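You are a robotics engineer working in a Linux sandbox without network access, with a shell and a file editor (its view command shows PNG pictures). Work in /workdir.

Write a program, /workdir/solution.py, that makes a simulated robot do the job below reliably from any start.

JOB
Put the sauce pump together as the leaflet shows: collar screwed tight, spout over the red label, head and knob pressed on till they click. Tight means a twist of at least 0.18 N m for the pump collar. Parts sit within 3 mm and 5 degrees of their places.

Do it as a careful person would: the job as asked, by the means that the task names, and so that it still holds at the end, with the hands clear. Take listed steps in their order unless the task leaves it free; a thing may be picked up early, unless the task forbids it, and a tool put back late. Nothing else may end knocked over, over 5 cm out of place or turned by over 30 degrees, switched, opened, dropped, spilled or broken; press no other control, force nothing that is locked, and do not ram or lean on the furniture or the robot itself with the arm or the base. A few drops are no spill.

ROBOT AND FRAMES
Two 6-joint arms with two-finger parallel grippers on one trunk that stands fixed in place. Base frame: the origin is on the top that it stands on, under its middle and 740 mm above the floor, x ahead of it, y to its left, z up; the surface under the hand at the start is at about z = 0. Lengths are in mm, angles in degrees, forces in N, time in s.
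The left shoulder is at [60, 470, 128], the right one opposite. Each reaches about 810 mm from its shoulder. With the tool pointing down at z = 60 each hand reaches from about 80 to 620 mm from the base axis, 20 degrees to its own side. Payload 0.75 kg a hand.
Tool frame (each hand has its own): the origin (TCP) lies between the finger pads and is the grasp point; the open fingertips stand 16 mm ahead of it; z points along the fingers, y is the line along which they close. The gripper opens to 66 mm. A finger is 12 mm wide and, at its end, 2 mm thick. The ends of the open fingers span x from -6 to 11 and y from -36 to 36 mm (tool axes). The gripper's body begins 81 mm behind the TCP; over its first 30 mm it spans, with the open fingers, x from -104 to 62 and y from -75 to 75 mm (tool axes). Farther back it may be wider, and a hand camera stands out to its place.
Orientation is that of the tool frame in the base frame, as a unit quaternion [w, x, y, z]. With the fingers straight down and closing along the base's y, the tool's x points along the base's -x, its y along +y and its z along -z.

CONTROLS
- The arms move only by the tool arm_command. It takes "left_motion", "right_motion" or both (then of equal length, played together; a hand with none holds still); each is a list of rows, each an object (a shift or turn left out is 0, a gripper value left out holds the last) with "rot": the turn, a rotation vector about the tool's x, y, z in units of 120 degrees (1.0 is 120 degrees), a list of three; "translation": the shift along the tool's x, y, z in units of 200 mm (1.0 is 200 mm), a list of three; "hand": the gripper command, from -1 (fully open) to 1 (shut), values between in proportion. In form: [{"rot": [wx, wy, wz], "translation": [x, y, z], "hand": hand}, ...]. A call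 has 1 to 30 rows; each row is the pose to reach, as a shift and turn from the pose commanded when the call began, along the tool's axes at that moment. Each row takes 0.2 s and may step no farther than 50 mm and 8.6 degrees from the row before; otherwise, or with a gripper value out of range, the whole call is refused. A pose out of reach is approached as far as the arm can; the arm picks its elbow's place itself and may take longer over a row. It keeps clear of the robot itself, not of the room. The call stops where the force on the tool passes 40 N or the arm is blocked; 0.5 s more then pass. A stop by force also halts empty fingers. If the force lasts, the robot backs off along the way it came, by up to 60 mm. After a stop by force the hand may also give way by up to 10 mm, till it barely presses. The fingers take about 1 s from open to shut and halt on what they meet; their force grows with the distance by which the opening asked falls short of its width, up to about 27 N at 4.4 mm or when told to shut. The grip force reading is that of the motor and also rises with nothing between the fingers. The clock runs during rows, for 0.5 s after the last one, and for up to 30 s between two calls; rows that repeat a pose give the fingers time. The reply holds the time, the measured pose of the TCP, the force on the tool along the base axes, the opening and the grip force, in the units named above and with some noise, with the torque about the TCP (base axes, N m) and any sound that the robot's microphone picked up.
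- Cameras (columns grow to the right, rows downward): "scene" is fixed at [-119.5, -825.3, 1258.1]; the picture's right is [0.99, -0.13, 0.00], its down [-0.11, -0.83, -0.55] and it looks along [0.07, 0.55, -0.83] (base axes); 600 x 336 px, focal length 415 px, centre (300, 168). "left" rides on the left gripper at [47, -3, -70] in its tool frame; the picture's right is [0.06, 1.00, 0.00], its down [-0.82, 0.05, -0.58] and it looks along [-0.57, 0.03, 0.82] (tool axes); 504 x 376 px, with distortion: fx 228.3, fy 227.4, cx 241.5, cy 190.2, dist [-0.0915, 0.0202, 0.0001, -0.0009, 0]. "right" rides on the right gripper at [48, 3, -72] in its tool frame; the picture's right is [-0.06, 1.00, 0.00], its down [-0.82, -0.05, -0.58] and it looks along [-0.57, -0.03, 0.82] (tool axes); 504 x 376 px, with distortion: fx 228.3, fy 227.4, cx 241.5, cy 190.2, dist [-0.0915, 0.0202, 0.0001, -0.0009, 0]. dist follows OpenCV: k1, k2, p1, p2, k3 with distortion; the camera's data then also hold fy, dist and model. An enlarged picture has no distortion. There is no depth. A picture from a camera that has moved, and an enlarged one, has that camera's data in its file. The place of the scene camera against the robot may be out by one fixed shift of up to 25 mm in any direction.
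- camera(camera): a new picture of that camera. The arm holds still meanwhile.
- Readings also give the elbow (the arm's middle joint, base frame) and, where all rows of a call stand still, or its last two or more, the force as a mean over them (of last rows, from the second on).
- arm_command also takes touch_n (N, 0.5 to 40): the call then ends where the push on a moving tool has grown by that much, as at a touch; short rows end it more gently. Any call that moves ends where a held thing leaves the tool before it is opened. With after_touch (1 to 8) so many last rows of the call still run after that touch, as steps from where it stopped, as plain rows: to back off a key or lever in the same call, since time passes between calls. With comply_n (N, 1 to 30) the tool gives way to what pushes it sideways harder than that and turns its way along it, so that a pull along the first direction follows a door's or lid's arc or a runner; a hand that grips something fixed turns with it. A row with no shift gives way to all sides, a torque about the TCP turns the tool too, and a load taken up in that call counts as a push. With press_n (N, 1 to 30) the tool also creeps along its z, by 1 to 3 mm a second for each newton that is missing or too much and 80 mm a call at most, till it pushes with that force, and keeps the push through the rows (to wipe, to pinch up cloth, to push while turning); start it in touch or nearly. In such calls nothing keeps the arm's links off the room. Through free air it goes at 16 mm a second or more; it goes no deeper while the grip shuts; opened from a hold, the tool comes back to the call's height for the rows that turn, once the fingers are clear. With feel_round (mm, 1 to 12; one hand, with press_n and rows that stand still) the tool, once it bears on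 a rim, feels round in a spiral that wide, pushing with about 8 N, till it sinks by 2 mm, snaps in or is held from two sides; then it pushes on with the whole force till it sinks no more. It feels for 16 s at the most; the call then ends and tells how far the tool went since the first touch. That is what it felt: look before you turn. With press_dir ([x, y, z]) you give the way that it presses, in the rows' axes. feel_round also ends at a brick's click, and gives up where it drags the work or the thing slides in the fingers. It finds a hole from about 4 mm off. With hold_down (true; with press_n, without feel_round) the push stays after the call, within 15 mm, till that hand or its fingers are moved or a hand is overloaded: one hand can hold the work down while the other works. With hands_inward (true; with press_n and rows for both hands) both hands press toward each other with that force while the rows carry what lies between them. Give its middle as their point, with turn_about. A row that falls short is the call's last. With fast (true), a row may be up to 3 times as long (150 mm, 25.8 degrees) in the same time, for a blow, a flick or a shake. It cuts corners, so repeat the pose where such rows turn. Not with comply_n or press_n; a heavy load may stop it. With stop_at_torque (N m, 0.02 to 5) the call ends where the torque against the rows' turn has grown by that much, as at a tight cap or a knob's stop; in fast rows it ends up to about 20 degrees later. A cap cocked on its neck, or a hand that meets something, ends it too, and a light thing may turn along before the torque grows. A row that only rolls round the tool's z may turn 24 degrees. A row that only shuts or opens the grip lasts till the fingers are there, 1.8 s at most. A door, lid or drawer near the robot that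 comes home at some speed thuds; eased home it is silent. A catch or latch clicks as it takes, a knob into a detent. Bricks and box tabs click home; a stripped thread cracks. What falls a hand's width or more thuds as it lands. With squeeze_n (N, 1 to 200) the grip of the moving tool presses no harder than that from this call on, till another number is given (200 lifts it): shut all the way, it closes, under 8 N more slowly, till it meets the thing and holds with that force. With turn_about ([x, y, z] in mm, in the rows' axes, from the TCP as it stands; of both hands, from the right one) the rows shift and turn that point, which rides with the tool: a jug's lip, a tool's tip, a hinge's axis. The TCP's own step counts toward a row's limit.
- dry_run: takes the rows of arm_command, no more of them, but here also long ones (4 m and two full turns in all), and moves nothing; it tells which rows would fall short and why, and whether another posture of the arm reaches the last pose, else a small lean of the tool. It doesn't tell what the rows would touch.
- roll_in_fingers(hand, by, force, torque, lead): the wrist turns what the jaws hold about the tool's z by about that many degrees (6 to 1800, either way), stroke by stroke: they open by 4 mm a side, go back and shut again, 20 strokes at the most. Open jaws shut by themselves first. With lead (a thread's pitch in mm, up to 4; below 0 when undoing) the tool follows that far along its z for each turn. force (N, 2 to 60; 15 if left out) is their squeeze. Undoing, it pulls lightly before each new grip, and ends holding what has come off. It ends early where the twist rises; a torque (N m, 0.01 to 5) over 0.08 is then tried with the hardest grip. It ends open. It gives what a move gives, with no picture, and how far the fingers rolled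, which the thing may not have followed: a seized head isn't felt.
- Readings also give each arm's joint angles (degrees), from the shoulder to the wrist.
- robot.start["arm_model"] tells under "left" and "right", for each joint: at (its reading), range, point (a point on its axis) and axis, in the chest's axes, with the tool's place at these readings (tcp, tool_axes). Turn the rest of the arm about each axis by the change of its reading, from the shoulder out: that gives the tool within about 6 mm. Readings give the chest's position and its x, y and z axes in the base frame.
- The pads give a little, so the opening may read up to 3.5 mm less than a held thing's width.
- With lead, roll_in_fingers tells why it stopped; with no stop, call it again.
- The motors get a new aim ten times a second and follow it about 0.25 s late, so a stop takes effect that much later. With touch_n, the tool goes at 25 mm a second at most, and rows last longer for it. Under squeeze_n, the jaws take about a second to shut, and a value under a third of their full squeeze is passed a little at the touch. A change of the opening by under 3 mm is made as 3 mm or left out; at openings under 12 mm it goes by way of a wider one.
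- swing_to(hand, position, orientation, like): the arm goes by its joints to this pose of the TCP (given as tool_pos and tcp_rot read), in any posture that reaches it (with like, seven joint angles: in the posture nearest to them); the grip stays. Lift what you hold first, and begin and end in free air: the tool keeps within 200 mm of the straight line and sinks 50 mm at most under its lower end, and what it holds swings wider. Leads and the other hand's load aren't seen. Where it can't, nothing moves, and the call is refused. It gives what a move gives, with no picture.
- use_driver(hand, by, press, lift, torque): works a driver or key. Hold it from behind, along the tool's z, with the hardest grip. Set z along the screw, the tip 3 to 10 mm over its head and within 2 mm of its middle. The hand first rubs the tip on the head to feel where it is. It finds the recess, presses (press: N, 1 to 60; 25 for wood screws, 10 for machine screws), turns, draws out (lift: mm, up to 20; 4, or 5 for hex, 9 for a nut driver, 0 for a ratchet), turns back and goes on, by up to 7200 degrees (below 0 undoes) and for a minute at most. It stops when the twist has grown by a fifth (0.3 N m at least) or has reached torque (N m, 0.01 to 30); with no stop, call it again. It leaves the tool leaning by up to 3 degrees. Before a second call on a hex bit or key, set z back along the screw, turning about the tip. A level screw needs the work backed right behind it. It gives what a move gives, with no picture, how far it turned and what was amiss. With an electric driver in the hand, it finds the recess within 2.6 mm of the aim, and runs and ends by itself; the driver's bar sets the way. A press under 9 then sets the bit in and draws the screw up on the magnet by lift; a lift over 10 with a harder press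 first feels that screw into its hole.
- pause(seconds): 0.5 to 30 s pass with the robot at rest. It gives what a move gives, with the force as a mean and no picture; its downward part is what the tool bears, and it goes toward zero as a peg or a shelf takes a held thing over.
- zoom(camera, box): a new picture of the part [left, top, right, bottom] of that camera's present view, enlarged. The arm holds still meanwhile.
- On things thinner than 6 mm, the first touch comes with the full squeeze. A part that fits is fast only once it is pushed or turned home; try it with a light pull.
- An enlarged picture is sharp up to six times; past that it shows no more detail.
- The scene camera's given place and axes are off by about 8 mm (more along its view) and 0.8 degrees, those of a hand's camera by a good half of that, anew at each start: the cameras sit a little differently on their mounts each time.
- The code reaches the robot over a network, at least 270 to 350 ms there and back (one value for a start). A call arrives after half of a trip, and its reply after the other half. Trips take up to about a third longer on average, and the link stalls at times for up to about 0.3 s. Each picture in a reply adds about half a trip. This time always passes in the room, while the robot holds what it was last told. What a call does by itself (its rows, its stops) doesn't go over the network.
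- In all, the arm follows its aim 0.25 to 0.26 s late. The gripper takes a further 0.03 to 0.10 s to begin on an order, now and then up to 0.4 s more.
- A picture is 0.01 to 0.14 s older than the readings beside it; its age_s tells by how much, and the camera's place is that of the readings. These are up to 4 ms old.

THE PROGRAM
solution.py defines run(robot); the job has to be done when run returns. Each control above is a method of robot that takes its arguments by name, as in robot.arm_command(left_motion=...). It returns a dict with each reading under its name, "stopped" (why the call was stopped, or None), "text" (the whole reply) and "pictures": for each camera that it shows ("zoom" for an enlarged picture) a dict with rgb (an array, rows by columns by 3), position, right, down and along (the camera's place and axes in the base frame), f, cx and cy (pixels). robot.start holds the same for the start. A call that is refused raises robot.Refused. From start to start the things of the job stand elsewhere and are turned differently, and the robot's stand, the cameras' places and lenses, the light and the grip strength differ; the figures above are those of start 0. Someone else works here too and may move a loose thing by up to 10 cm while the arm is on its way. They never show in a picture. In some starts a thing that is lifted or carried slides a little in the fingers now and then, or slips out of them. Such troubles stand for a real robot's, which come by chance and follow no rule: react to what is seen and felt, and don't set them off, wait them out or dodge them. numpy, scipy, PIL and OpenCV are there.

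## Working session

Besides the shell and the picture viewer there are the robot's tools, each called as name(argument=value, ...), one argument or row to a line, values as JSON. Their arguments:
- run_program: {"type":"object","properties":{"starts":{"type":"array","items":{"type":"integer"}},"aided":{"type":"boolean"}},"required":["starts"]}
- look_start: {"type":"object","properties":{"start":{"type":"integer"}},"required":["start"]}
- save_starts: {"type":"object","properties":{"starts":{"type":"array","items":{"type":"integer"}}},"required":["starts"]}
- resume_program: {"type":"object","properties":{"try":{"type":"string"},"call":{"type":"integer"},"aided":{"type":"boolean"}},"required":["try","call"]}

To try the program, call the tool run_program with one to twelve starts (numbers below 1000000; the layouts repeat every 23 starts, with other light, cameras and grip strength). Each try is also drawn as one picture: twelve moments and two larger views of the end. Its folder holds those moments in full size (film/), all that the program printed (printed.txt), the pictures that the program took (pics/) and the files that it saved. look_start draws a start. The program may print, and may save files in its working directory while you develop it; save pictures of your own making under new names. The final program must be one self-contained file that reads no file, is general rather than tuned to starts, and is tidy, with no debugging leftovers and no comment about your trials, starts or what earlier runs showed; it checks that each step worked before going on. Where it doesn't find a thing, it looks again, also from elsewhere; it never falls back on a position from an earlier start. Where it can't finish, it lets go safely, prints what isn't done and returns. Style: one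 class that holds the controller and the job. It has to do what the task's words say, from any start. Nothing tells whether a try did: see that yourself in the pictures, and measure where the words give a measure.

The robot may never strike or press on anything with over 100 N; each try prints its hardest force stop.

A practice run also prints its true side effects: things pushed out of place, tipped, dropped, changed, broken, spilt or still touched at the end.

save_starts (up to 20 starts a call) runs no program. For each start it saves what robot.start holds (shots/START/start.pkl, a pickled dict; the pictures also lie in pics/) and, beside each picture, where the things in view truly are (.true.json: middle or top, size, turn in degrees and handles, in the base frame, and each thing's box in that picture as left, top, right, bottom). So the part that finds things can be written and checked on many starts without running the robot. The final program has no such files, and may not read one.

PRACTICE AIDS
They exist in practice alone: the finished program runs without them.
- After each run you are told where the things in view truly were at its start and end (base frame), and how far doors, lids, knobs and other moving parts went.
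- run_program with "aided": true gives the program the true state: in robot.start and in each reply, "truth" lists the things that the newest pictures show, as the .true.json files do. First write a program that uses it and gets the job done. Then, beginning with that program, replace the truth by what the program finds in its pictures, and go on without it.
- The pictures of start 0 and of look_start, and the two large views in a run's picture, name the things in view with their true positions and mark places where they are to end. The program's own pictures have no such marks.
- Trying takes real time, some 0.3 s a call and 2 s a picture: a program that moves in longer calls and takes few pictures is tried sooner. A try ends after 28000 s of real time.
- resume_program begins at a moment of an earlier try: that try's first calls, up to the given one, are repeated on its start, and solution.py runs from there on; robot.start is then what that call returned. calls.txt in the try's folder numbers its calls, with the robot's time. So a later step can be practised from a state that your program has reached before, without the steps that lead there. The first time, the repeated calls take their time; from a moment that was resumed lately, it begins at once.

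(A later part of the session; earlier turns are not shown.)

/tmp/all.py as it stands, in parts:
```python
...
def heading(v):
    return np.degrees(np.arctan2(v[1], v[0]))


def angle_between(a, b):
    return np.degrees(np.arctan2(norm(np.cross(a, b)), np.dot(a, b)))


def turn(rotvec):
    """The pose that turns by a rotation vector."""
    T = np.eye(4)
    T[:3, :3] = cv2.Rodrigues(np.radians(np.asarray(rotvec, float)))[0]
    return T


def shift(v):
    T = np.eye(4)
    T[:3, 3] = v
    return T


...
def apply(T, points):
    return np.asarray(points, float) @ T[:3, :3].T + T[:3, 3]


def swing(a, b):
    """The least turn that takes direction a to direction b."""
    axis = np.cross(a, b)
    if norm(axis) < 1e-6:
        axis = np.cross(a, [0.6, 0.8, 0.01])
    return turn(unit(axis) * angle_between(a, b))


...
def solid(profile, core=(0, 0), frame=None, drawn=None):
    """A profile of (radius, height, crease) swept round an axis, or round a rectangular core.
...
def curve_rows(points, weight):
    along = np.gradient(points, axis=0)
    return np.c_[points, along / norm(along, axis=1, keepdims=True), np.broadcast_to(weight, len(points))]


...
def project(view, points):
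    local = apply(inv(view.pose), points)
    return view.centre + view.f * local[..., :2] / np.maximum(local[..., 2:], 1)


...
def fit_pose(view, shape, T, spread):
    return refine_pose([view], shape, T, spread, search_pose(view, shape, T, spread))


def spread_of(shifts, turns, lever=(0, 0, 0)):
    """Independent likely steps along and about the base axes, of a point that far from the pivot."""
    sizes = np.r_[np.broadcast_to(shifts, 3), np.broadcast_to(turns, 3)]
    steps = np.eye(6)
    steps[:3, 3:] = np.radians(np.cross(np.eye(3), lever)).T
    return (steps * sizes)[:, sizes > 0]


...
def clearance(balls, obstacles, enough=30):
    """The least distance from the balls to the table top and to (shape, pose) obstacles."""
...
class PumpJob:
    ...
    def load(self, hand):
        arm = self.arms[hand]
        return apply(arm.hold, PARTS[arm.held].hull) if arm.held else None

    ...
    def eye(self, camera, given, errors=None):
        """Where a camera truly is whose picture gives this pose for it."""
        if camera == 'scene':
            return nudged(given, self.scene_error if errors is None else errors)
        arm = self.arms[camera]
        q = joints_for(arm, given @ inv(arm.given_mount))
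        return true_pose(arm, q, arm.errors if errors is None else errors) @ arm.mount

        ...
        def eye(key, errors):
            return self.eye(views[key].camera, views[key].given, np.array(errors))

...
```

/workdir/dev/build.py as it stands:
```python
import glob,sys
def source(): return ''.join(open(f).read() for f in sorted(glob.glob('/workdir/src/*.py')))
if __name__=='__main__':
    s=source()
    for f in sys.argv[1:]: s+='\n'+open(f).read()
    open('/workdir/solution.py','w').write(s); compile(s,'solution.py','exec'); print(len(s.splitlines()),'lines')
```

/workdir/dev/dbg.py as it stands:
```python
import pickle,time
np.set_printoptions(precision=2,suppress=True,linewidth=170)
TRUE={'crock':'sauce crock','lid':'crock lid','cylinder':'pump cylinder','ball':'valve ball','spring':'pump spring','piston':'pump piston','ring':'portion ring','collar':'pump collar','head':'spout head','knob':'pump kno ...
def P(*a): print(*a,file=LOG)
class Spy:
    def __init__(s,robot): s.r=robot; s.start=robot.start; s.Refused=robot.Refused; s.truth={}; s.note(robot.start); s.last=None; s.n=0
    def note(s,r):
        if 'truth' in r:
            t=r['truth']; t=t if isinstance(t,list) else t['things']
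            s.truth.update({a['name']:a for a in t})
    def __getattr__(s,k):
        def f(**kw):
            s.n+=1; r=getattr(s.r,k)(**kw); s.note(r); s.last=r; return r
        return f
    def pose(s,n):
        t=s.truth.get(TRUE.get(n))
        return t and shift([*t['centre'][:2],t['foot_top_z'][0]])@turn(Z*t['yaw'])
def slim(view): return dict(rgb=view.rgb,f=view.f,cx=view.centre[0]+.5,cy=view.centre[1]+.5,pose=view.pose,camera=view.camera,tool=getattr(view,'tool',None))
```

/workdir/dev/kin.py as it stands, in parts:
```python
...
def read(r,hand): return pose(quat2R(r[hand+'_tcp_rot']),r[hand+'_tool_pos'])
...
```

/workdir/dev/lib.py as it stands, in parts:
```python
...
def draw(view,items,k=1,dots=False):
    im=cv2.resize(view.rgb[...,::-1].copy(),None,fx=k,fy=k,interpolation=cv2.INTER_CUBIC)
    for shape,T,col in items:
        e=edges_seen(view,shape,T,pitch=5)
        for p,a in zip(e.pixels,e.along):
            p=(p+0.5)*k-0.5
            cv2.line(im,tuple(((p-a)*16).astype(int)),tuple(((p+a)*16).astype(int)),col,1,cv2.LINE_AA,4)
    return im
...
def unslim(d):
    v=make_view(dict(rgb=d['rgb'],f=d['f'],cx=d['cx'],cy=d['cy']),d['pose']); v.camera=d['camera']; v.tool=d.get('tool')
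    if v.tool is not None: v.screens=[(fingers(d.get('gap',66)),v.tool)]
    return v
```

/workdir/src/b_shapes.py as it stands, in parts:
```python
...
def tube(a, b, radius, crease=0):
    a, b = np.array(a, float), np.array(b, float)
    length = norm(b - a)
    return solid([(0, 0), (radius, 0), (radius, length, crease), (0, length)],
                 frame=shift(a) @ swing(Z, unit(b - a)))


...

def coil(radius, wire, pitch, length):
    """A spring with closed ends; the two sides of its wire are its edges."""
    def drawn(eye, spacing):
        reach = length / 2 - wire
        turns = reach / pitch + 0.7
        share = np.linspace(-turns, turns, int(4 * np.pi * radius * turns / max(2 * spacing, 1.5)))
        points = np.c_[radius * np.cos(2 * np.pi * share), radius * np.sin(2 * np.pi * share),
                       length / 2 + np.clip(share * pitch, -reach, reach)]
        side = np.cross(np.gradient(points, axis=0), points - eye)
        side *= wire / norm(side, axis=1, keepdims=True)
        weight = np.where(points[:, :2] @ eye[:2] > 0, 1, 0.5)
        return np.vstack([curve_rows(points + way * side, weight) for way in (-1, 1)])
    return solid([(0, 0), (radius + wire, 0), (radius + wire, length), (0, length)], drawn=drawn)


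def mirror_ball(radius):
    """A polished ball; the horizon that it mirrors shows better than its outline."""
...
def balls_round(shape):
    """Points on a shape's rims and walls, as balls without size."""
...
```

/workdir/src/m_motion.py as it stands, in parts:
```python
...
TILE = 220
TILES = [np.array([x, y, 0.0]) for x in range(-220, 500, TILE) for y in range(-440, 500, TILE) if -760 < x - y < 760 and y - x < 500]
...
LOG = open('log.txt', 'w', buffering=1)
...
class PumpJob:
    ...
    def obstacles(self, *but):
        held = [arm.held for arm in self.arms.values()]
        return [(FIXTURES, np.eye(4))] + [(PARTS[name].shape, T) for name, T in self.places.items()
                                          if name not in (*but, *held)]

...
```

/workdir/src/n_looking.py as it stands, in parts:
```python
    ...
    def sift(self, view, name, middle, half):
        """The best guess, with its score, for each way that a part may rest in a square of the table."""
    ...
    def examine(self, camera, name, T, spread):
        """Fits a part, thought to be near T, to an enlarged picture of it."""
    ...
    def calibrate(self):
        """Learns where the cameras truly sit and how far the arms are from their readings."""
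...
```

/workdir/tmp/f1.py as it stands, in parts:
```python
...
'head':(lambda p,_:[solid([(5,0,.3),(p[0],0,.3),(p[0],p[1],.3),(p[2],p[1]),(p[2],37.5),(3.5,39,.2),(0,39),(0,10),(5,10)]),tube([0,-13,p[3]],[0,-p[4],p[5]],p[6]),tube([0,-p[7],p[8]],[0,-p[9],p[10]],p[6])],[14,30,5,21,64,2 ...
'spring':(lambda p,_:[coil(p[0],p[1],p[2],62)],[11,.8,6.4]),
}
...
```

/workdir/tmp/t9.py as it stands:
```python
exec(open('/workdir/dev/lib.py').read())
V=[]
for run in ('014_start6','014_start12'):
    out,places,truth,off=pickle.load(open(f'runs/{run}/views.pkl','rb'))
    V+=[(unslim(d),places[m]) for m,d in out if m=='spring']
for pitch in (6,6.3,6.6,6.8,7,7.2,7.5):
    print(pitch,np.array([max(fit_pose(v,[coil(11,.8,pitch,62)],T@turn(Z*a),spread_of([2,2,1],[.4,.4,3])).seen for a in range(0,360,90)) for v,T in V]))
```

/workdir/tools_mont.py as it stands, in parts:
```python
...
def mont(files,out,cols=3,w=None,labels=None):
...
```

View /workdir/tmp/m1.png

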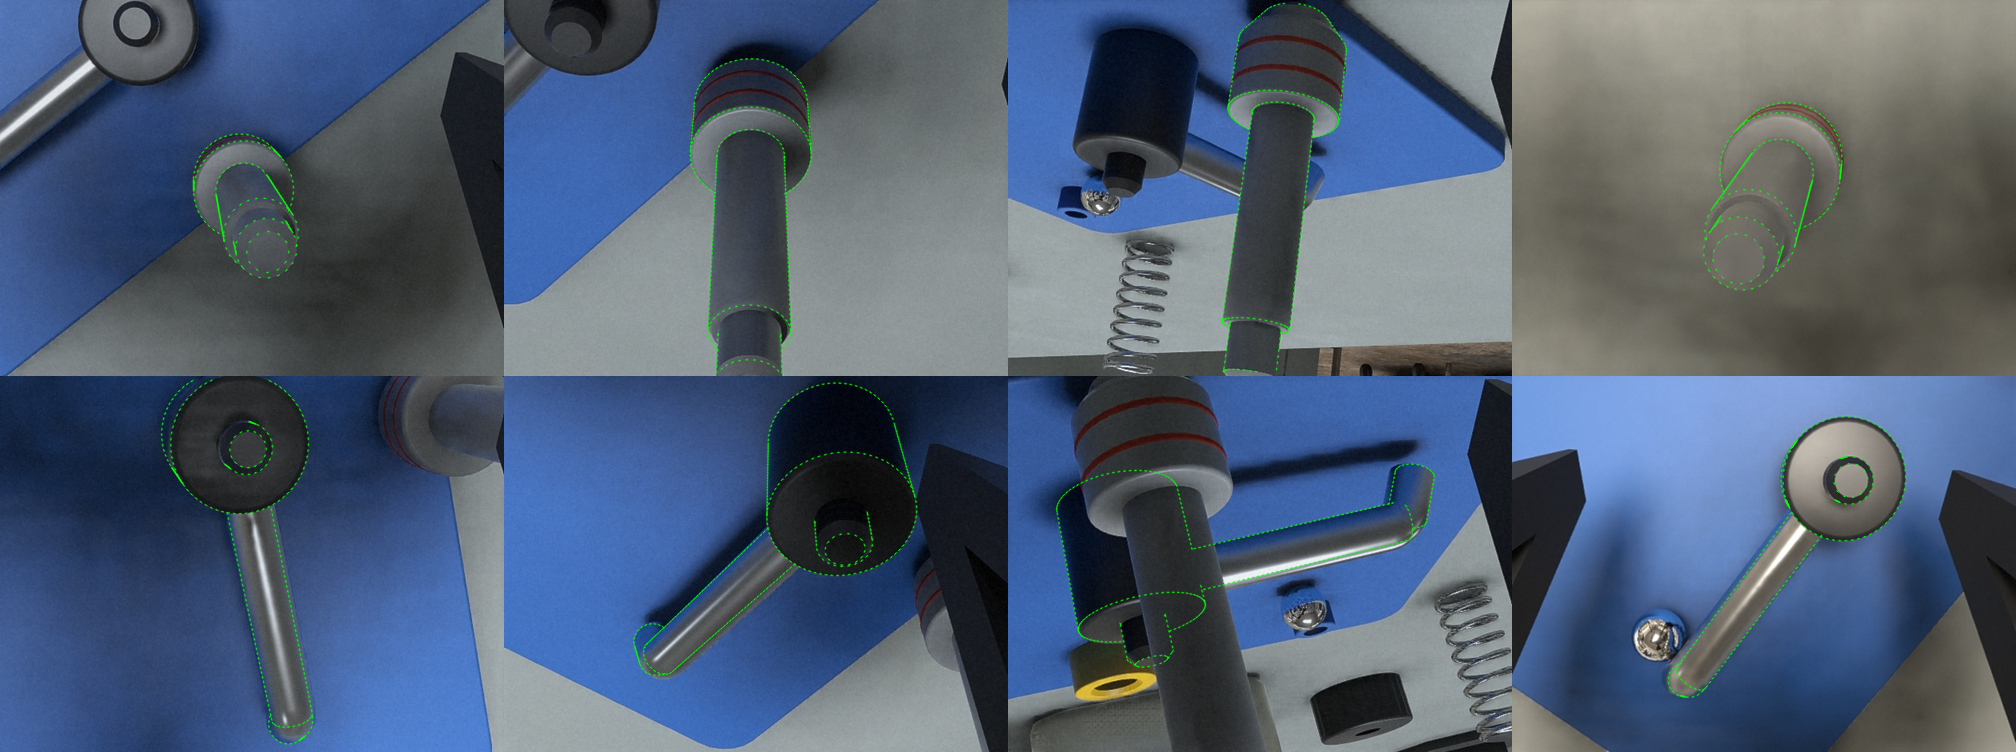

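```bash
cd /workdir; sed -i 's/(6,6.3,6.6,6.8,7,7.2,7.5)/(7.4,7.6,7.8,8,8.3,8.6,-7.6)/' tmp/t9.py; sed -i 's/turns = reach \/ pitch + 0.7/turns = reach \/ abs(pitch) + 0.7/' src/b_shapes.py; python3 tmp/t9.py; sed -i 's/reach \/ abs(pitch)/reach \/ pitch/' src/b_shapes.py; sed -i 's/\[11,.8,6.4\]/[11,.8,7.7]/' tmp/f1.py;  python3 tmp/f1.py spring 1
```

```text
7.4 [0.46 0.37 0.48 0.52 0.46 0.35]
7.6 [0.47 0.39 0.54 0.51 0.49 0.39]
7.8 [0.46 0.41 0.47 0.51 0.47 0.35]
8 [0.45 0.39 0.43 0.51 0.45 0.32]
8.3 [0.46 0.37 0.38 0.49 0.39 0.32]
8.6 [0.45 0.32 0.34 0.49 0.38 0.29]
-7.6 [0.45 0.36 0.34 0.49 0.41 0.23]
spring
p [10.96, 0.89, 7.68] 
sd [0.01 0.   0.01] 
rms [0.59 0.63 0.53 0.56 0.59 0.64] 
w [0.23 0.21 0.26 0.27 0.25 0.16]
```

View /workdir/tmp/m1.png

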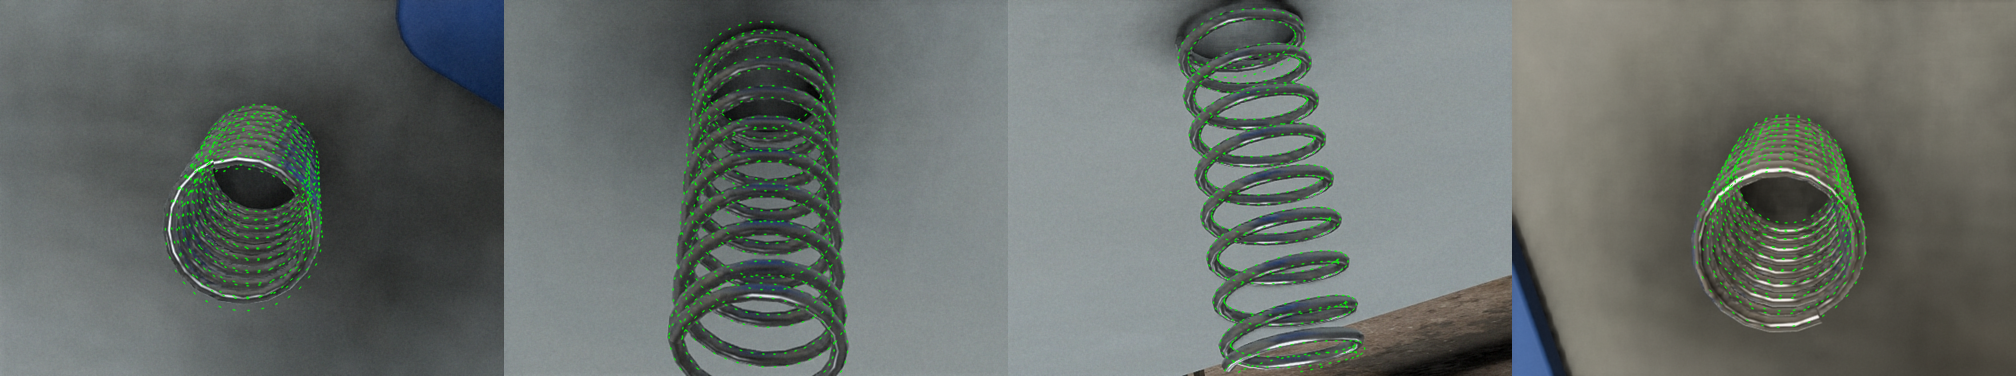

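```bash
cd /workdir; cat > tmp/t9.py <<'E'
exec(open('/workdir/dev/lib.py').read())
def coil2(turns,knee,radius=11,wire=.85,length=62,pitch=7.6):
    def drawn(eye, spacing):
        reach = length / 2 - wire
        share = np.linspace(-turns, turns, int(4 * np.pi * radius * turns / max(2 * spacing, 1.5)))
        points = np.c_[radius * np.cos(2 * np.pi * share), radius * np.sin(2 * np.pi * share),
                       length / 2 + np.interp(share,[-turns,-knee,knee,turns],[-reach,-knee*pitch,knee*pitch,reach])]
        side = np.cross(np.gradient(points, axis=0), points - eye)
        side *= wire / norm(side, axis=1, keepdims=True)
        weight = np.where(points[:, :2] @ eye[:2] > 0, 1, 0.5)
        return np.vstack([curve_rows(points + way * side, weight) for way in (-1, 1)])
    return solid([(0, 0), (radius + wire, 0), (radius + wire, length), (0, length)], drawn=drawn)
V=[]
for run in ('014_start6','014_start12'):
    out,places,truth,off=pickle.load(open(f'runs/{run}/views.pkl','rb'))
    V+=[(unslim(d),places[m]) for m,d in out if m=='spring']
V=[V[i] for i in(1,2,4,5)]
for t,k,p in ((4.5,3.95,7.6),(4.5,3.5,7.6),(4.5,3.75,7.6),(4.5,3.5,7.7),(4.25,3.5,7.6),(4.75,3.75,7.6),(5,3.75,7.6),(4,3.5,7.6)):
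    F=[max((fit_pose(v,[coil2(t,k,pitch=p)],T@turn(Z*a),spread_of([1.5,1.5,1],[.4,.4,12])) for a in range(0,360,45)),key=lambda f:f.seen) for v,T in V]
    print(t,k,p,np.array([f.seen for f in F]),[round(heading(f.pose[:3,0])) for f in F],np.array([f.pose[2,3] for f in F]))
    if (t,k,p)==(4.5,3.5,7.7): mont([draw(v,[([coil2(t,k,pitch=p)],f.pose,(0,255,0))]) for f,(v,_) in zip(F,V)],'tmp/m1.png',4)
E
python3 tmp/t9.py
```

```text
4.5 3.95 7.6 [0.44 0.53 0.49 0.4 ] [-35, 132, -132, 140] [-0.21  2.45  1.48  0.6 ]
4.5 3.5 7.6 [0.43 0.53 0.48 0.4 ] [-38, 4, -171, -169] [-0.67  0.26  0.74  1.68]
4.5 3.75 7.6 [0.44 0.53 0.49 0.4 ] [-35, 47, 143, -179] [-0.3   0.83  1.1   1.27]
4.5 3.5 7.7 [0.44 0.53 0.49 0.4 ] [-37, 43, -169, -169] [-0.1   0.44  0.32  1.41]
4.25 3.5 7.6 [0.43 0.54 0.49 0.42] [-40, 5, 142, -130] [-0.36 -0.01  1.22  2.38]
4.75 3.75 7.6 [0.44 0.54 0.49 0.39] [3, 7, 150, 145] [0.48 0.05 0.06 0.7 ]
5 3.75 7.6 [0.44 0.54 0.47 0.38] [6, 10, 150, -170] [0.6  0.05 1.17 1.55]
4 3.5 7.6 [0.43 0.55 0.5  0.41] [46, 134, 98, -173] [1.16 2.43 0.89 1.54]
```

```bash
cd /workdir; python3 - <<'E'
p='src/b_shapes.py'; s=open(p).read()
i=s.index('def coil('); j=s.index('        side = np.cross(np.gradient')
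s=s[:i]+'''def coil(radius, wire, pitch, length):
    """A spring of nine turns with closed ends; the two sides of its wire are its edges."""
    def drawn(eye, spacing):
        turns = np.linspace(-4.5, 4.5, int(18 * np.pi * radius / max(2 * spacing, 1.5)))
        heights = length / 2 + np.clip(turns * pitch, wire - length / 2, length / 2 - wire)
        points = np.c_[radius * np.cos(2 * np.pi * turns), radius * np.sin(2 * np.pi * turns), heights]
'''+s[j:]
open(p,'w').write(s)
E
cat > src/c_parts.py <<'E'
# ---------------------------------------------------------------- the things on the table

BLUE, RED, YELLOW, BLACK, PALE = range(5)
GREYS = (PALE, BLACK)
BOARD = 8.0


def part(shape, colours, share=0.7, period=0, lying=(), holds=(), **details):
    """A thing with its origin at the middle of its foot.

    share of it has one of the colours; it looks the same after a turn by period degrees (0: any);
    lying lists the directions in it that point up when it lies; holds are its round places for
    the fingers, as (pose with z along the axis, width)."""
    hull = balls_round(shape)[:, :3]
    middle = (hull.min(0) + hull.max(0)) / 2
    rests = [swing(up, Z) @ shift(-middle) for up in (Z, *lying)]
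    rests = [shift(-Z * apply(T, hull)[:, 2].min()) @ T for T in rests]
    return SimpleNamespace(shape=shape, colours=colours, share=share, period=period, rests=rests, holds=holds,
                           hull=hull, middle=middle, radius=norm(hull - middle, axis=1).max(), **details)


def socket(x, y, outer, inner, height):
    return solid([(inner, BOARD), (outer, BOARD, 0.3), (outer, height, 0.5), (inner, height, 0.5)],
                 frame=shift([x, y, 0]))


def hold(height, width):
    return shift(Z * height), width


MAT = solid([(0, 0), (12, 0), (12, BOARD, 0.5), (0, BOARD)], (88, 103))
# A part goes on its mate. Its foot meets the mate at the height entry and rests at the height seat.
PARTS = {
    'mat': part([MAT], [BLUE], period=180),
    'board': part([MAT, socket(60, 70, 19.6, 16.8, 53), socket(0, 70, 15.8, 13.5, 26),
                   socket(-62, 70, 8.2, 6.9, 30), socket(-62, -72, 7, 4, 17)], [BLUE], period=360),
    'crock': part([solid([(0, 0), (12, 0), (15.2, 3.5), (16, 119.6), (15.6, 120), (11, 120, 0.3),
                          (10.6, 119.6, 0.3), (9.6, 6), (0, 6)], (59, 40))], [PALE], period=180),
    'lid': part([solid([(0, 8), (18.3, 8), (18.3, 11, 0.7), (0, 11)], (58.7, 39.7)),
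                 solid([(16.5, 11), (21.9, 11, 0.3), (22.3, 27, 0.3), (20.4, 29, 0.5), (18, 29, 0.5), (16.5, 27.2, 0.7)]),
                 solid([(0, 0), (7, 0), (9.5, 8), (0, 8)], (59, 40))],
                GREYS, 0.5, 180, holds=[hold(22, 44)], mate='crock', entry=120, seat=112),
    'cylinder': part([solid([(0, 0), (7, 0), (16, 14), (16, 118), (19.5, 118, 0.3), (19.5, 128, 0.5),
                             (15, 128, 0.3), (13, 126, 0.7), (13, 20), (0, 20)])],
                     GREYS, lying=[X - 0.03 * Z], holds=[hold(125, 39)], mate='lid', entry=29, seat=-89),
    'ball': part([mirror_ball(7.5)], GREYS, 0.4, holds=[hold(9.5, 15)], mate='cylinder', entry=128, seat=20),
    'spring': part([coil(11, 0.85, 7.6, 62)], GREYS, 0.3, lying=[X], holds=[hold(54, 24)],
                   mate='cylinder', entry=128, seat=45),
    'piston': part([solid([(0, 0), (8, 0), (12.6, 6.8), (12.6, 24.5, 0.5), (7, 24.5, 0.2), (7, 73.5, 0.3),
                           (5.3, 73.5), (5.3, 83.5, 0.2), (3.6, 86, 0.3), (0, 86)])],
                   GREYS, lying=[X + 0.11 * Z], holds=[hold(66, 14)], mate='cylinder', entry=128, seat=103.5),
    'collar': part([solid([(23.5, 0), (27, 0), (27, 24.4), (25.6, 26, 0.5), (7.6, 26, 0.7), (7.6, 22.4), (23.5, 22.4)])],
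                   [BLACK], holds=[hold(16, 54)], mate='piston', entry=63.6, seat=2.1),
    'ring': part([solid([(7.5, 0), (14, 0), (14, 14, 0.7), (9, 14, 0.3), (7.5, 12.6, 0.7)])],
                 [YELLOW], holds=[hold(10, 28)], mate='piston', entry=86, seat=28.1),
    'head': part([solid([(5.5, 0, 0.3), (14, 0, 0.3), (14, 29, 0.3), (5, 29), (5, 37), (3.5, 39, 0.2), (0, 39),
                         (0, 13), (5.5, 13)]),
                  tube([0, -13, 20.2], [0, -67, 17.5], 4.8), tube([0, -65, 18.6], [0, -71.5, 6.3], 4.8)],
                 GREYS, period=360, lying=[X - 0.14 * Y, -X - 0.14 * Y], holds=[hold(19, 28)],
                 mate='piston', entry=86, seat=73.5),
    'knob': part([solid([(0, 0), (19.1, 0), (19.1, 13, 0.3), (13, 18, 0.3), (0, 18)])],
                 [RED], holds=[hold(10.5, 38)], mate='head', entry=39, seat=29),
}
BASES = ('board', 'mat', 'crock')
STEPS = tuple(name for name in PARTS if name not in BASES)
# The robot's pole and the feet of its arms, and the space behind the pole where the leaflet stands.
FIXTURES = [solid([(0, 0), (50, 0), (50, 48), (42, 50), (42, 105), (22, 110), (22, 600), (0, 600)]),
            solid([(0, 0), (20, 0), (20, 420), (0, 420)], (300, 100), turn(Z * 45) @ shift([-200, 215, 0]))]
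for foot in (shift([60, -470, 0]), shift([60, 470, 0])):
    FIXTURES += [solid([(0, 0), (104, 0), (104, 20), (72, 20), (66, 90), (55, 160), (0, 160)], frame=foot),
                 solid([(0, 0), (20, 0), (20, 45), (0, 45)], (35, 35), foot @ shift([-115, 0, 0]))]
E
sed -i "/^BASES = /d" src/m_motion.py
cat >> src/n_looking.py <<'E'

    def free_at(self, name, T):
        """Whether the part could be there, for all the other things that are known."""
        middle = apply(T, PARTS[name].middle)
        return clearance(np.array([[*middle, 0]]), self.obstacles(name)) > 2

    def best_of(self, camera, name, guesses):
        """Examines the best guesses at a part; notes its place if one of them holds good."""
        guesses = [T for score, T in sorted(guesses, key=lambda guess: -guess[0])
                   if score > 0.3 and self.free_at(name, T)]
        fits = [self.examine(camera, name, T, spread_of([4, 4, 2], [4, 4, 5])) for T in guesses[:4]]
        print(name, camera, [(round(float(f.score), 2), apply(f.pose, PARTS[name].middle).round().astype(int).tolist()) for f in fits], file=LOG)
        fit = max(fits, key=lambda fit: fit.score, default=None)
        if fit and fit.score > 0.3:
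            self.places[name] = fit.pose
        return name in self.places

    def find(self, names):
        """Looks for loose parts all over the table with the scene camera."""
        guesses = {name: [] for name in names}
        corners = np.array(list(itertools.product((-TILE / 2, TILE / 2), (-TILE / 2, TILE / 2), (0, 100))))
        for middle in TILES:
            view = self.look('scene', middle + corners, 30)
            for name in names:
                guesses[name] += self.sift(view, name, middle, TILE / 2)
        for name in names:
            print(name, [(round(float(s), 2), apply(T, PARTS[name].middle).round().astype(int).tolist()) for s, T in sorted(guesses[name], key=lambda guess: -guess[0])[:4]], file=LOG)
            self.best_of('scene', name, guesses[name])
E
cat > tmp/x4.py <<'E'
def run(robot):
    robot=Spy(robot); J=PumpJob(robot); out=[]; t=time.process_time()
    J.calibrate(); P('cpu',time.process_time()-t)
    look=J.look
    def spy(*a,**k):
        v=look(*a,**k); out.append(slim(v)); return v
    J.look=spy
    J.find(['lid','knob','ring','collar','cylinder','head','piston','spring','ball']); P('cpu',time.process_time()-t)
    off=J.places['crock'][:3,3]-robot.pose('crock')[:3,3]; P('off',off)
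    for n in STEPS:
        t=robot.truth.get(TRUE[n])
        if t: P('ERR',n,t['centre'],t['tilt'],apply(J.places[n],PARTS[n].middle)-t['centre']-off if n in J.places else None, round(angle_between(Z,J.places[n][:3,2])) if n in J.places else '')
    pickle.dump((out,J.places,robot.truth,off),open('views.pkl','wb'))
E
python3 dev/build.py dev/dbg.py tmp/x4.py
```

```text
1119 lines
```

run_program(
  starts=[25,13,20,0],
  aided=true,
)

```text
start 25: the program ran to its end; ended at 175 s after 102 calls; force stops 0; side effects: none; picture: runs/015_start25/film.png
truly, at the start (base frame, mm): sauce crock middle [179.0, -17.0, 60.0], turned 67.0 degrees; crock lid middle [-107.0, -191.0, 23.0], turned 40.0 degrees; pump cylinder middle [166.0, 172.0, 72.0], turned 157.0 degrees; valve ball middle [299.0, 117.0, 16.0], turned -1.0 degrees; pump spring middle [26.0, 258.0, 31.0], turned -117.0 degrees; pump piston middle [175.0, 371.0, 43.0], turned 51.0 degrees; portion ring middle [232.0, 147.0, 15.0], turned 45.0 degrees; pump collar middle [-173.0, -410.0, 13.0], turned 113.0 degrees; spout head middle [297.0, 188.0, 23.0], turned -118.0 degrees; pump knob middle [243.0, -140.0, 9.0], turned 170.0 degrees; glass cloth middle [397.0, 453.0, 24.0], its own corners [[373.0, 357.0, 13.0], [314.0, 478.0, 1.0], [406.0, 472.0, 58.0], [549.0, 420.0, 2.0]], 25% lying open; blue peg board middle [276.0, 191.0, 27.0], turned 45.0 degrees
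truly, at the end (base frame, mm): sauce crock middle [179.0, -17.0, 60.0], turned 67.0 degrees; crock lid middle [-107.0, -191.0, 23.0], turned 40.0 degrees; pump cylinder middle [166.0, 172.0, 72.0], turned 157.0 degrees; valve ball middle [299.0, 117.0, 16.0], turned -1.0 degrees; pump spring middle [26.0, 258.0, 31.0], turned -117.0 degrees; pump piston middle [175.0, 371.0, 43.0], turned 51.0 degrees; portion ring middle [232.0, 147.0, 15.0], turned 45.0 degrees; pump collar middle [-173.0, -410.0, 13.0], turned 113.0 degrees; spout head middle [297.0, 188.0, 23.0], turned -118.0 degrees; pump knob middle [243.0, -140.0, 9.0], turned 170.0 degrees; glass cloth middle [397.0, 453.0, 24.0], its own corners [[373.0, 357.0, 13.0], [314.0, 478.0, 1.0], [406.0, 472.0, 58.0], [549.0, 420.0, 2.0]], 25% lying open; blue peg board middle [276.0, 191.0, 27.0], turned 45.0 degrees

start 13: the program ran to its end; ended at 176 s after 103 calls; force stops 0; side effects: none; picture: runs/015_start13/film.png
truly, at the start (base frame, mm): sauce crock middle [161.0, 3.0, 60.0], turned 46.0 degrees; crock lid middle [-157.0, -174.0, 23.0], turned 52.0 degrees; pump cylinder middle [368.0, 314.0, 64.0], turned -85.0 degrees; valve ball middle [295.0, 132.0, 16.0], turned -75.0 degrees; pump spring middle [327.0, 30.0, 12.0], turned -136.0 degrees; pump piston middle [94.0, 103.0, 43.0], turned -170.0 degrees; portion ring middle [232.0, 147.0, 15.0], turned 45.0 degrees; pump collar middle [100.0, -331.0, 13.0], turned 128.0 degrees; spout head middle [346.0, 187.0, 18.0], turned 10.0 degrees; pump knob middle [-107.0, -312.0, 17.0], turned 19.0 degrees; glass cloth middle [397.0, 453.0, 24.0], its own corners [[373.0, 357.0, 13.0], [314.0, 478.0, 1.0], [406.0,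 472.0, 58.0], [549.0, 420.0, 2.0]], 25% lying open; blue peg board middle [276.0, 191.0, 27.0], turned 45.0 degrees
truly, at the end (base frame, mm): sauce crock middle [161.0, 3.0, 60.0], turned 46.0 degrees; crock lid middle [-157.0, -174.0, 23.0], turned 52.0 degrees; pump cylinder middle [368.0, 314.0, 64.0], turned -85.0 degrees; valve ball middle [295.0, 132.0, 16.0], turned -75.0 degrees; pump spring middle [327.0, 30.0, 12.0], turned -136.0 degrees; pump piston middle [94.0, 103.0, 43.0], turned -170.0 degrees; portion ring middle [232.0, 147.0, 15.0], turned 45.0 degrees; pump collar middle [100.0, -331.0, 13.0], turned 128.0 degrees; spout head middle [346.0, 187.0, 18.0], turned 10.0 degrees; pump knob middle [-107.0, -312.0, 17.0], turned 19.0 degrees; glass cloth middle [397.0, 453.0, 24.0], its own corners [[373.0, 357.0, 13.0], [314.0, 478.0, 1.0], [406.0, 472.0, 58.0], [549.0, 420.0, 2.0]], 25% lying open; blue peg board middle [276.0, 191.0, 27.0], turned 45.0 degrees

start 20: the program ran to its end; ended at 174 s after 101 calls; force stops 0; side effects: none; picture: runs/015_start20/film.png
truly, at the start (base frame, mm): sauce crock middle [231.0, 35.0, 60.0], turned 25.0 degrees; crock lid middle [-83.0, -153.0, 23.0], turned 47.0 degrees; pump cylinder middle [116.0, 220.0, 64.0], turned 130.0 degrees; valve ball middle [372.0, 190.0, 16.0], turned 140.0 degrees; pump spring middle [161.0, 171.0, 31.0], turned 1.0 degrees; pump piston middle [471.0, 373.0, 10.0], turned -35.0 degrees; portion ring middle [303.0, 218.0, 15.0], turned 45.0 degrees; pump collar middle [-48.0, -340.0, 18.0], turned 112.0 degrees; spout head middle [342.0, 267.0, 18.0], turned 5.0 degrees; pump knob middle [77.0, 72.0, 9.0], turned -82.0 degrees; blue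 peg board middle [346.0, 262.0, 27.0], turned 45.0 degrees; glass cloth middle [468.0, 524.0, 24.0], its own corners [[444.0, 428.0, 13.0], [384.0, 549.0, 1.0], [477.0, 543.0, 58.0], [620.0, 490.0, 2.0]], 25% lying open
truly, at the end (base frame, mm): sauce crock middle [231.0, 35.0, 60.0], turned 25.0 degrees; crock lid middle [-83.0, -153.0, 23.0], turned 47.0 degrees; pump cylinder middle [116.0, 220.0, 64.0], turned 130.0 degrees; valve ball middle [372.0, 190.0, 16.0], turned 140.0 degrees; pump spring middle [161.0, 171.0, 31.0], turned 1.0 degrees; pump piston middle [471.0, 373.0, 10.0], turned -35.0 degrees; portion ring middle [303.0, 218.0, 15.0], turned 45.0 degrees; pump collar middle [-48.0, -340.0, 18.0], turned 112.0 degrees; spout head middle [342.0, 267.0, 18.0], turned 5.0 degrees; pump knob middle [77.0, 72.0, 9.0], turned -82.0 degrees; glass cloth middle [468.0, 524.0, 24.0], its own corners [[444.0, 428.0, 13.0], [384.0, 549.0, 1.0], [477.0, 543.0, 58.0], [620.0, 490.0, 2.0]], 25% lying open; blue peg board middle [346.0, 262.0, 27.0], turned 45.0 degrees

start 0: the program ran to its end; ended at 170 s after 98 calls; force stops 0; side effects: none; picture: runs/015_start0/film.png
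truly, at the start (base frame, mm): sauce crock middle [115.0, -111.0, 60.0], turned -146.0 degrees; crock lid middle [-242.0, -268.0, 23.0], turned 54.0 degrees; pump cylinder middle [64.0, 287.0, 64.0], turned -42.0 degrees; valve ball middle [240.0, 59.0, 16.0], turned 145.0 degrees; pump spring middle [44.0, 86.0, 12.0], turned 130.0 degrees; pump piston middle [-49.0, -65.0, 43.0], turned -88.0 degrees; portion ring middle [182.0, 74.0, 15.0], turned 129.0 degrees; pump collar middle [-192.0, -436.0, 19.0], turned 31.0 degrees; spout head middle [266.0, 127.0, 28.0], turned 45.0 degrees; pump knob middle [-68.0, -168.0, 9.0], turned -164.0 degrees; glass cloth middle [326.0, 383.0, 24.0], its own corners [[303.0, 286.0, 13.0], [243.0, 407.0, 1.0], [336.0, 401.0, 58.0], [478.0, 349.0, 2.0]], 25% lying open; blue peg board middle [205.0, 120.0, 27.0], turned 45.0 degrees
truly, at the end (base frame, mm): sauce crock middle [115.0, -111.0, 60.0], turned -146.0 degrees; crock lid middle [-242.0, -268.0, 23.0], turned 54.0 degrees; pump cylinder middle [64.0, 287.0, 64.0], turned -42.0 degrees; valve ball middle [240.0, 59.0, 16.0], turned 145.0 degrees; pump spring middle [44.0, 86.0, 12.0], turned 130.0 degrees; pump piston middle [-49.0, -65.0, 43.0], turned -88.0 degrees; portion ring middle [182.0, 74.0, 15.0], turned 129.0 degrees; pump collar middle [-192.0, -436.0, 19.0], turned 31.0 degrees; spout head middle [266.0, 127.0, 28.0], turned 45.0 degrees; pump knob middle [-68.0, -168.0, 9.0], turned -164.0 degrees; glass cloth middle [326.0, 383.0, 24.0], its own corners [[303.0, 286.0, 13.0], [243.0, 407.0, 1.0], [336.0, 401.0, 58.0], [478.0, 349.0, 2.0]], 25% lying open
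```

```bash
cd /workdir; for d in $(ls -d runs/* | tail -4); do echo $d; grep "ERR\|cpu\|off\| scene" $d/log.txt | cut -c1-150; done
```

```text
runs/015_start0
cpu 16.425575644000002
lid scene [(0.78, [-242, -268, 23]), (0.24, [309, 388, 14]), (0.16, [141, -44, 14]), (0.21, [338, 406, 14])]
knob scene [(0.77, [-66, -168, 9])]
ring scene [(0.84, [184, 75, 15])]
collar scene [(0.68, [-192, -437, 13]), (0.13, [273, 329, 13]), (0.19, [138, -152, 13]), (0.08, [262, 329, 12])]
cylinder scene [(0.56, [73, 331, 22]), (0.8, [66, 288, 64]), (0.54, [74, 334, 20]), (0.34, [288, 353, 23])]
head scene [(0.62, [271, 129, 27]), (0.24, [273, 370, 20]), (0.25, [326, 424, 18]), (0.33, [305, 374, 19])]
piston scene [(0.7, [-48, -67, 42]), (0.33, [354, 335, 15]), (0.22, [358, 394, 17]), (0.35, [321, 373, 15])]
spring scene [(0.2, [298, 322, 12]), (0.25, [394, 387, 12]), (0.06, [66, -38, 11]), (0.16, [339, 333, 13])]
ball scene [(0.39, [184, 75, 15]), (0.37, [-193, -432, 7]), (0.48, [-253, 305, 7]), (0.39, [327, 398, 7])]
cpu 44.213077149
off [ 1.66 -0.57  0.  ]
ERR lid [-242.0, -268.0, 23.0] 0 [-1.25  0.49 -0.08] 0
ERR cylinder [64.0, 287.0, 64.0] 0 [-0.14  1.37 -0.03] 0
ERR ball [240.0, 59.0, 16.0] 0 [-494.58  246.55   -8.67] 0
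ERR spring [44.0, 86.0, 12.0] 90 None 
ERR piston [-49.0, -65.0, 43.0] 0 [-0.52 -1.73 -0.89] 4
ERR collar [-192.0, -436.0, 19.0] 12 [-2.05 -0.73 -6.01] 2
ERR ring [182.0, 74.0, 15.0] 0 [ 0.45  1.15 -0.33] 1
ERR head [266.0, 127.0, 28.0] 0 [ 3.01  2.31 -0.84] 0
ERR knob [-68.0, -168.0, 9.0] 0 [ 0.05  1.03 -0.12] 1
runs/015_start13
cpu 17.129778622
lid scene [(0.83, [-163, -175, 25]), (0.16, [417, 444, 16]), (0.26, [-287, -500, 13]), (0.32, [160, -13, 14])]
knob scene [(0.69, [-116, -314, 17]), (0.65, [-114, -314, 18]), (0.0, [154, -17, 9]), (0.13, [490, -174, 9])]
ring scene [(0.87, [224, 149, 15]), (0.14, [274, -548, 6])]
collar scene [(0.85, [92, -332, 13]), (0.85, [92, -332, 13]), (0.13, [425, 509, 12]), (0.09, [331, -359, 12])]
cylinder scene [(0.39, [-47, 65, 20]), (0.88, [359, 317, 63]), (0.19, [450, 538, 22]), (0.25, [329, 409, 17])]
head scene [(0.24, [326, 430, 20]), (0.29, [265, -382, 17]), (0.23, [335, 437, 18]), (0.16, [315, 443, 20])]
piston scene [(0.31, [-330, -535, 16]), (0.18, [445, 514, 18]), (0.0, [139, -42, 16]), (0.21, [334, 191, 23])]
spring scene [(0.14, [313, 457, 13]), (0.55, [319, 31, 11]), (0.26, [-304, -547, 11]), (0.12, [404, 495, 10])]
ball scene [(0.43, [73, -337, 7]), (0.29, [222, 149, 15]), (0.51, [0, 120, 7]), (0.19, [453, 421, 7])]
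cpu 45.436466751
off [-8.29  1.08  0.  ]
ERR lid [-157.0, -174.0, 23.0] 0 [ 2.32 -1.86  1.99] 1
ERR cylinder [368.0, 314.0, 64.0] 0 [-0.98  1.82 -1.1 ] 0
ERR ball [295.0, 132.0, 16.0] 0 [-286.62  -13.56   -8.54] 0
ERR spring [327.0, 30.0, 12.0] 90 [ 0.75 -0.15 -0.65] 90
ERR piston [94.0, 103.0, 43.0] 0 [-415.52 -639.35  -27.13] 84
ERR collar [100.0, -331.0, 13.0] 0 [ 0.68 -2.35  0.41] 0
ERR ring [232.0, 147.0, 15.0] 0 [-0.1   0.63 -0.3 ] 0
ERR head [346.0, 187.0, 18.0] 90 None 
ERR knob [-107.0, -312.0, 17.0] 0 [-0.6  -2.97  0.05] 0
runs/015_start20
cpu 16.115645461
lid scene [(0.83, [-84, -153, 24]), (0.25, [508, 514, 14]), (0.31, [241, 27, 15]), (0.25, [-325, -470, 13])]
knob scene [(0.78, [76, 72, 9])]
ring scene [(0.87, [303, 217, 15]), (0.14, [313, -403, 7]), (0.15, [-243, 248, 6])]
collar scene [(0.76, [-57, -343, 13]), (0.24, [276, -369, 12]), (0.16, [318, -330, 12]), (0.14, [435, -215, 13])]
cylinder scene [(0.49, [74, 228, 21]), (0.83, [116, 220, 63]), (0.4, [-176, -358, 20]), (0.0, [155, 76, 21])]
head scene [(0.53, [255, -14, 20]), (0.46, [348, 266, 24]), (0.35, [-216, -532, 20]), (0.14, [174, 72, 19])]
piston scene [(0.18, [453, 538, 17]), (0.17, [198, 80, 15]), (0.36, [-251, -542, 17]), (0.17, [349, 269, 25])]
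spring scene [(0.45, [147, 171, 13]), (0.18, [-20, 211, 12]), (0.26, [-329, -502, 10]), (0.21, [-108, -7, 10])]
ball scene [(0.31, [303, 217, 15]), (0.74, [373, 189, 16]), (0.37, [-74, -353, 7]), (0.24, [494, 493, 7])]
cpu 43.500006419
off [ 0.04 -0.71  0.  ]
ERR lid [-83.0, -153.0, 23.0] 0 [-0.88  1.08  1.48] 0
ERR cylinder [116.0, 220.0, 64.0] 0 [-0.19  0.86 -0.64] 0
ERR ball [372.0, 190.0, 16.0] 0 [ 0.7  -0.58 -0.23] 0
ERR spring [161.0, 171.0, 31.0] 0 [-13.7    0.96 -18.05] 87
ERR piston [471.0, 373.0, 10.0] 97 [-722.53 -914.78    7.45] 82
ERR collar [-48.0, -340.0, 18.0] 10 [-8.77 -2.67 -5.48] 8
ERR ring [303.0, 218.0, 15.0] 0 [ 0.08  0.01 -0.37] 1
ERR head [342.0, 267.0, 18.0] 90 [ -86.97 -280.03    1.75] 1
ERR knob [77.0, 72.0, 9.0] 0 [-1.22  0.52  0.07] 1
runs/015_start25
cpu 17.147801614
lid scene [(0.87, [-102, -194, 25]), (0.21, [377, 454, 14]), (0.87, [-102, -194, 25]), (0.36, [-274, -466, 15])]
knob scene [(0.64, [247, -140, 9]), (0.0, [179, -69, 9])]
ring scene [(0.7, [233, 147, 15]), (0.18, [327, -389, 7]), (0.11, [303, -331, 7])]
collar scene [(0.83, [-171, -416, 13]), (0.25, [288, -373, 13]), (0.25, [-63, -11, 13]), (0.13, [394, -259, 13])]
cylinder scene [(0.42, [118, 180, 23]), (0.0, [553, 333, 21]), (0.42, [117, 181, 22]), (0.37, [-94, 543, 14])]
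head scene [(0.21, [301, 185, 29]), (0.0, [541, 332, 20]), (0.4, [299, 189, 24]), (0.18, [299, 193, 27])]
piston scene [(0.52, [150, 382, 18]), (0.82, [173, 372, 43]), (0.03, [345, 125, 24]), (0.27, [-72, 0, 16])]
spring scene [(0.38, [14, 257, 12]), (0.22, [-303, -553, 11]), (0.6, [26, 256, 31]), (0.12, [247, 157, 19])]
ball scene [(0.4, [232, 147, 15]), (0.29, [283, -380, 7]), (0.17, [-81, 8, 7]), (0.16, [-110, -542, 8])]
cpu 42.559325228
off [ 1.68 -0.08  0.  ]
ERR lid [-107.0, -191.0, 23.0] 0 [ 3.14 -3.24  2.15] 0
ERR cylinder [166.0, 172.0, 72.0] 0 [-49.89   8.44 -48.83] 90
ERR ball [299.0, 117.0, 16.0] 0 [-68.8   30.37  -0.68] 0
ERR spring [26.0, 258.0, 31.0] 0 [-1.48 -1.67 -0.24] 1
ERR piston [175.0, 371.0, 43.0] 0 [-3.84  1.05  0.03] 1
ERR collar [-173.0, -410.0, 13.0] 0 [ 0.15 -5.43  0.04] 0
ERR ring [232.0, 147.0, 15.0] 0 [-1.07  0.42 -0.44] 0
ERR head [297.0, 188.0, 23.0] 90 [0.18 0.66 1.43] 94
ERR knob [243.0, -140.0, 9.0] 0 [ 2.24 -0.18  0.03] 2
```

```bash
cd /workdir; cat > tmp/d1.py <<'E'
exec(open('/workdir/dev/lib.py').read())
TRUE={'crock':'sauce crock','lid':'crock lid','cylinder':'pump cylinder','ball':'valve ball','spring':'pump spring','piston':'pump piston','ring':'portion ring','collar':'pump collar','head':'spout head','knob':'pump knob','board':'blue peg board'}
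ims=[];lab=[]
for run in sys.argv[2:]:
    out,places,truth,off=pickle.load(open(f'runs/{run}/views.pkl','rb'))
    J=PumpJob.__new__(PumpJob); J.places={n:places[n] for n in BASES}
    for n in sys.argv[1].split(','):
        c=np.array(truth[TRUE[n]]['centre'])+off; k=np.argmin([norm((t-c)[:2]) for t in TILES]); v=unslim(out[k])
        G=J.sift(v,n,c*[1,1,0],12); s,T=max(G,key=lambda g:g[0]); G2=J.sift(v,n,TILES[k],TILE/2)
        u=np.clip(project(v,c),[50,50],v.size-50).astype(int)
        im=draw(v,[(PARTS[n].shape,T,(0,255,0))],3) if 0 else cv2.resize(v.rgb[...,::-1],None,fx=3,fy=3)
        ims.append(im[3*u[1]-150:3*u[1]+150,3*u[0]-150:3*u[0]+150]); lab.append('%s %s | %s'%(n,np.round([g[0] for g in G],2),np.round(max(g[0] for g in G2),2)))
mont(ims,'tmp/m1.png',len(sys.argv[1].split(',')),labels=lab)
E
python3 tmp/d1.py cylinder,head,piston,spring,ball 015_start0 015_start13 015_start20 015_start25
```

```text
(no output)
```

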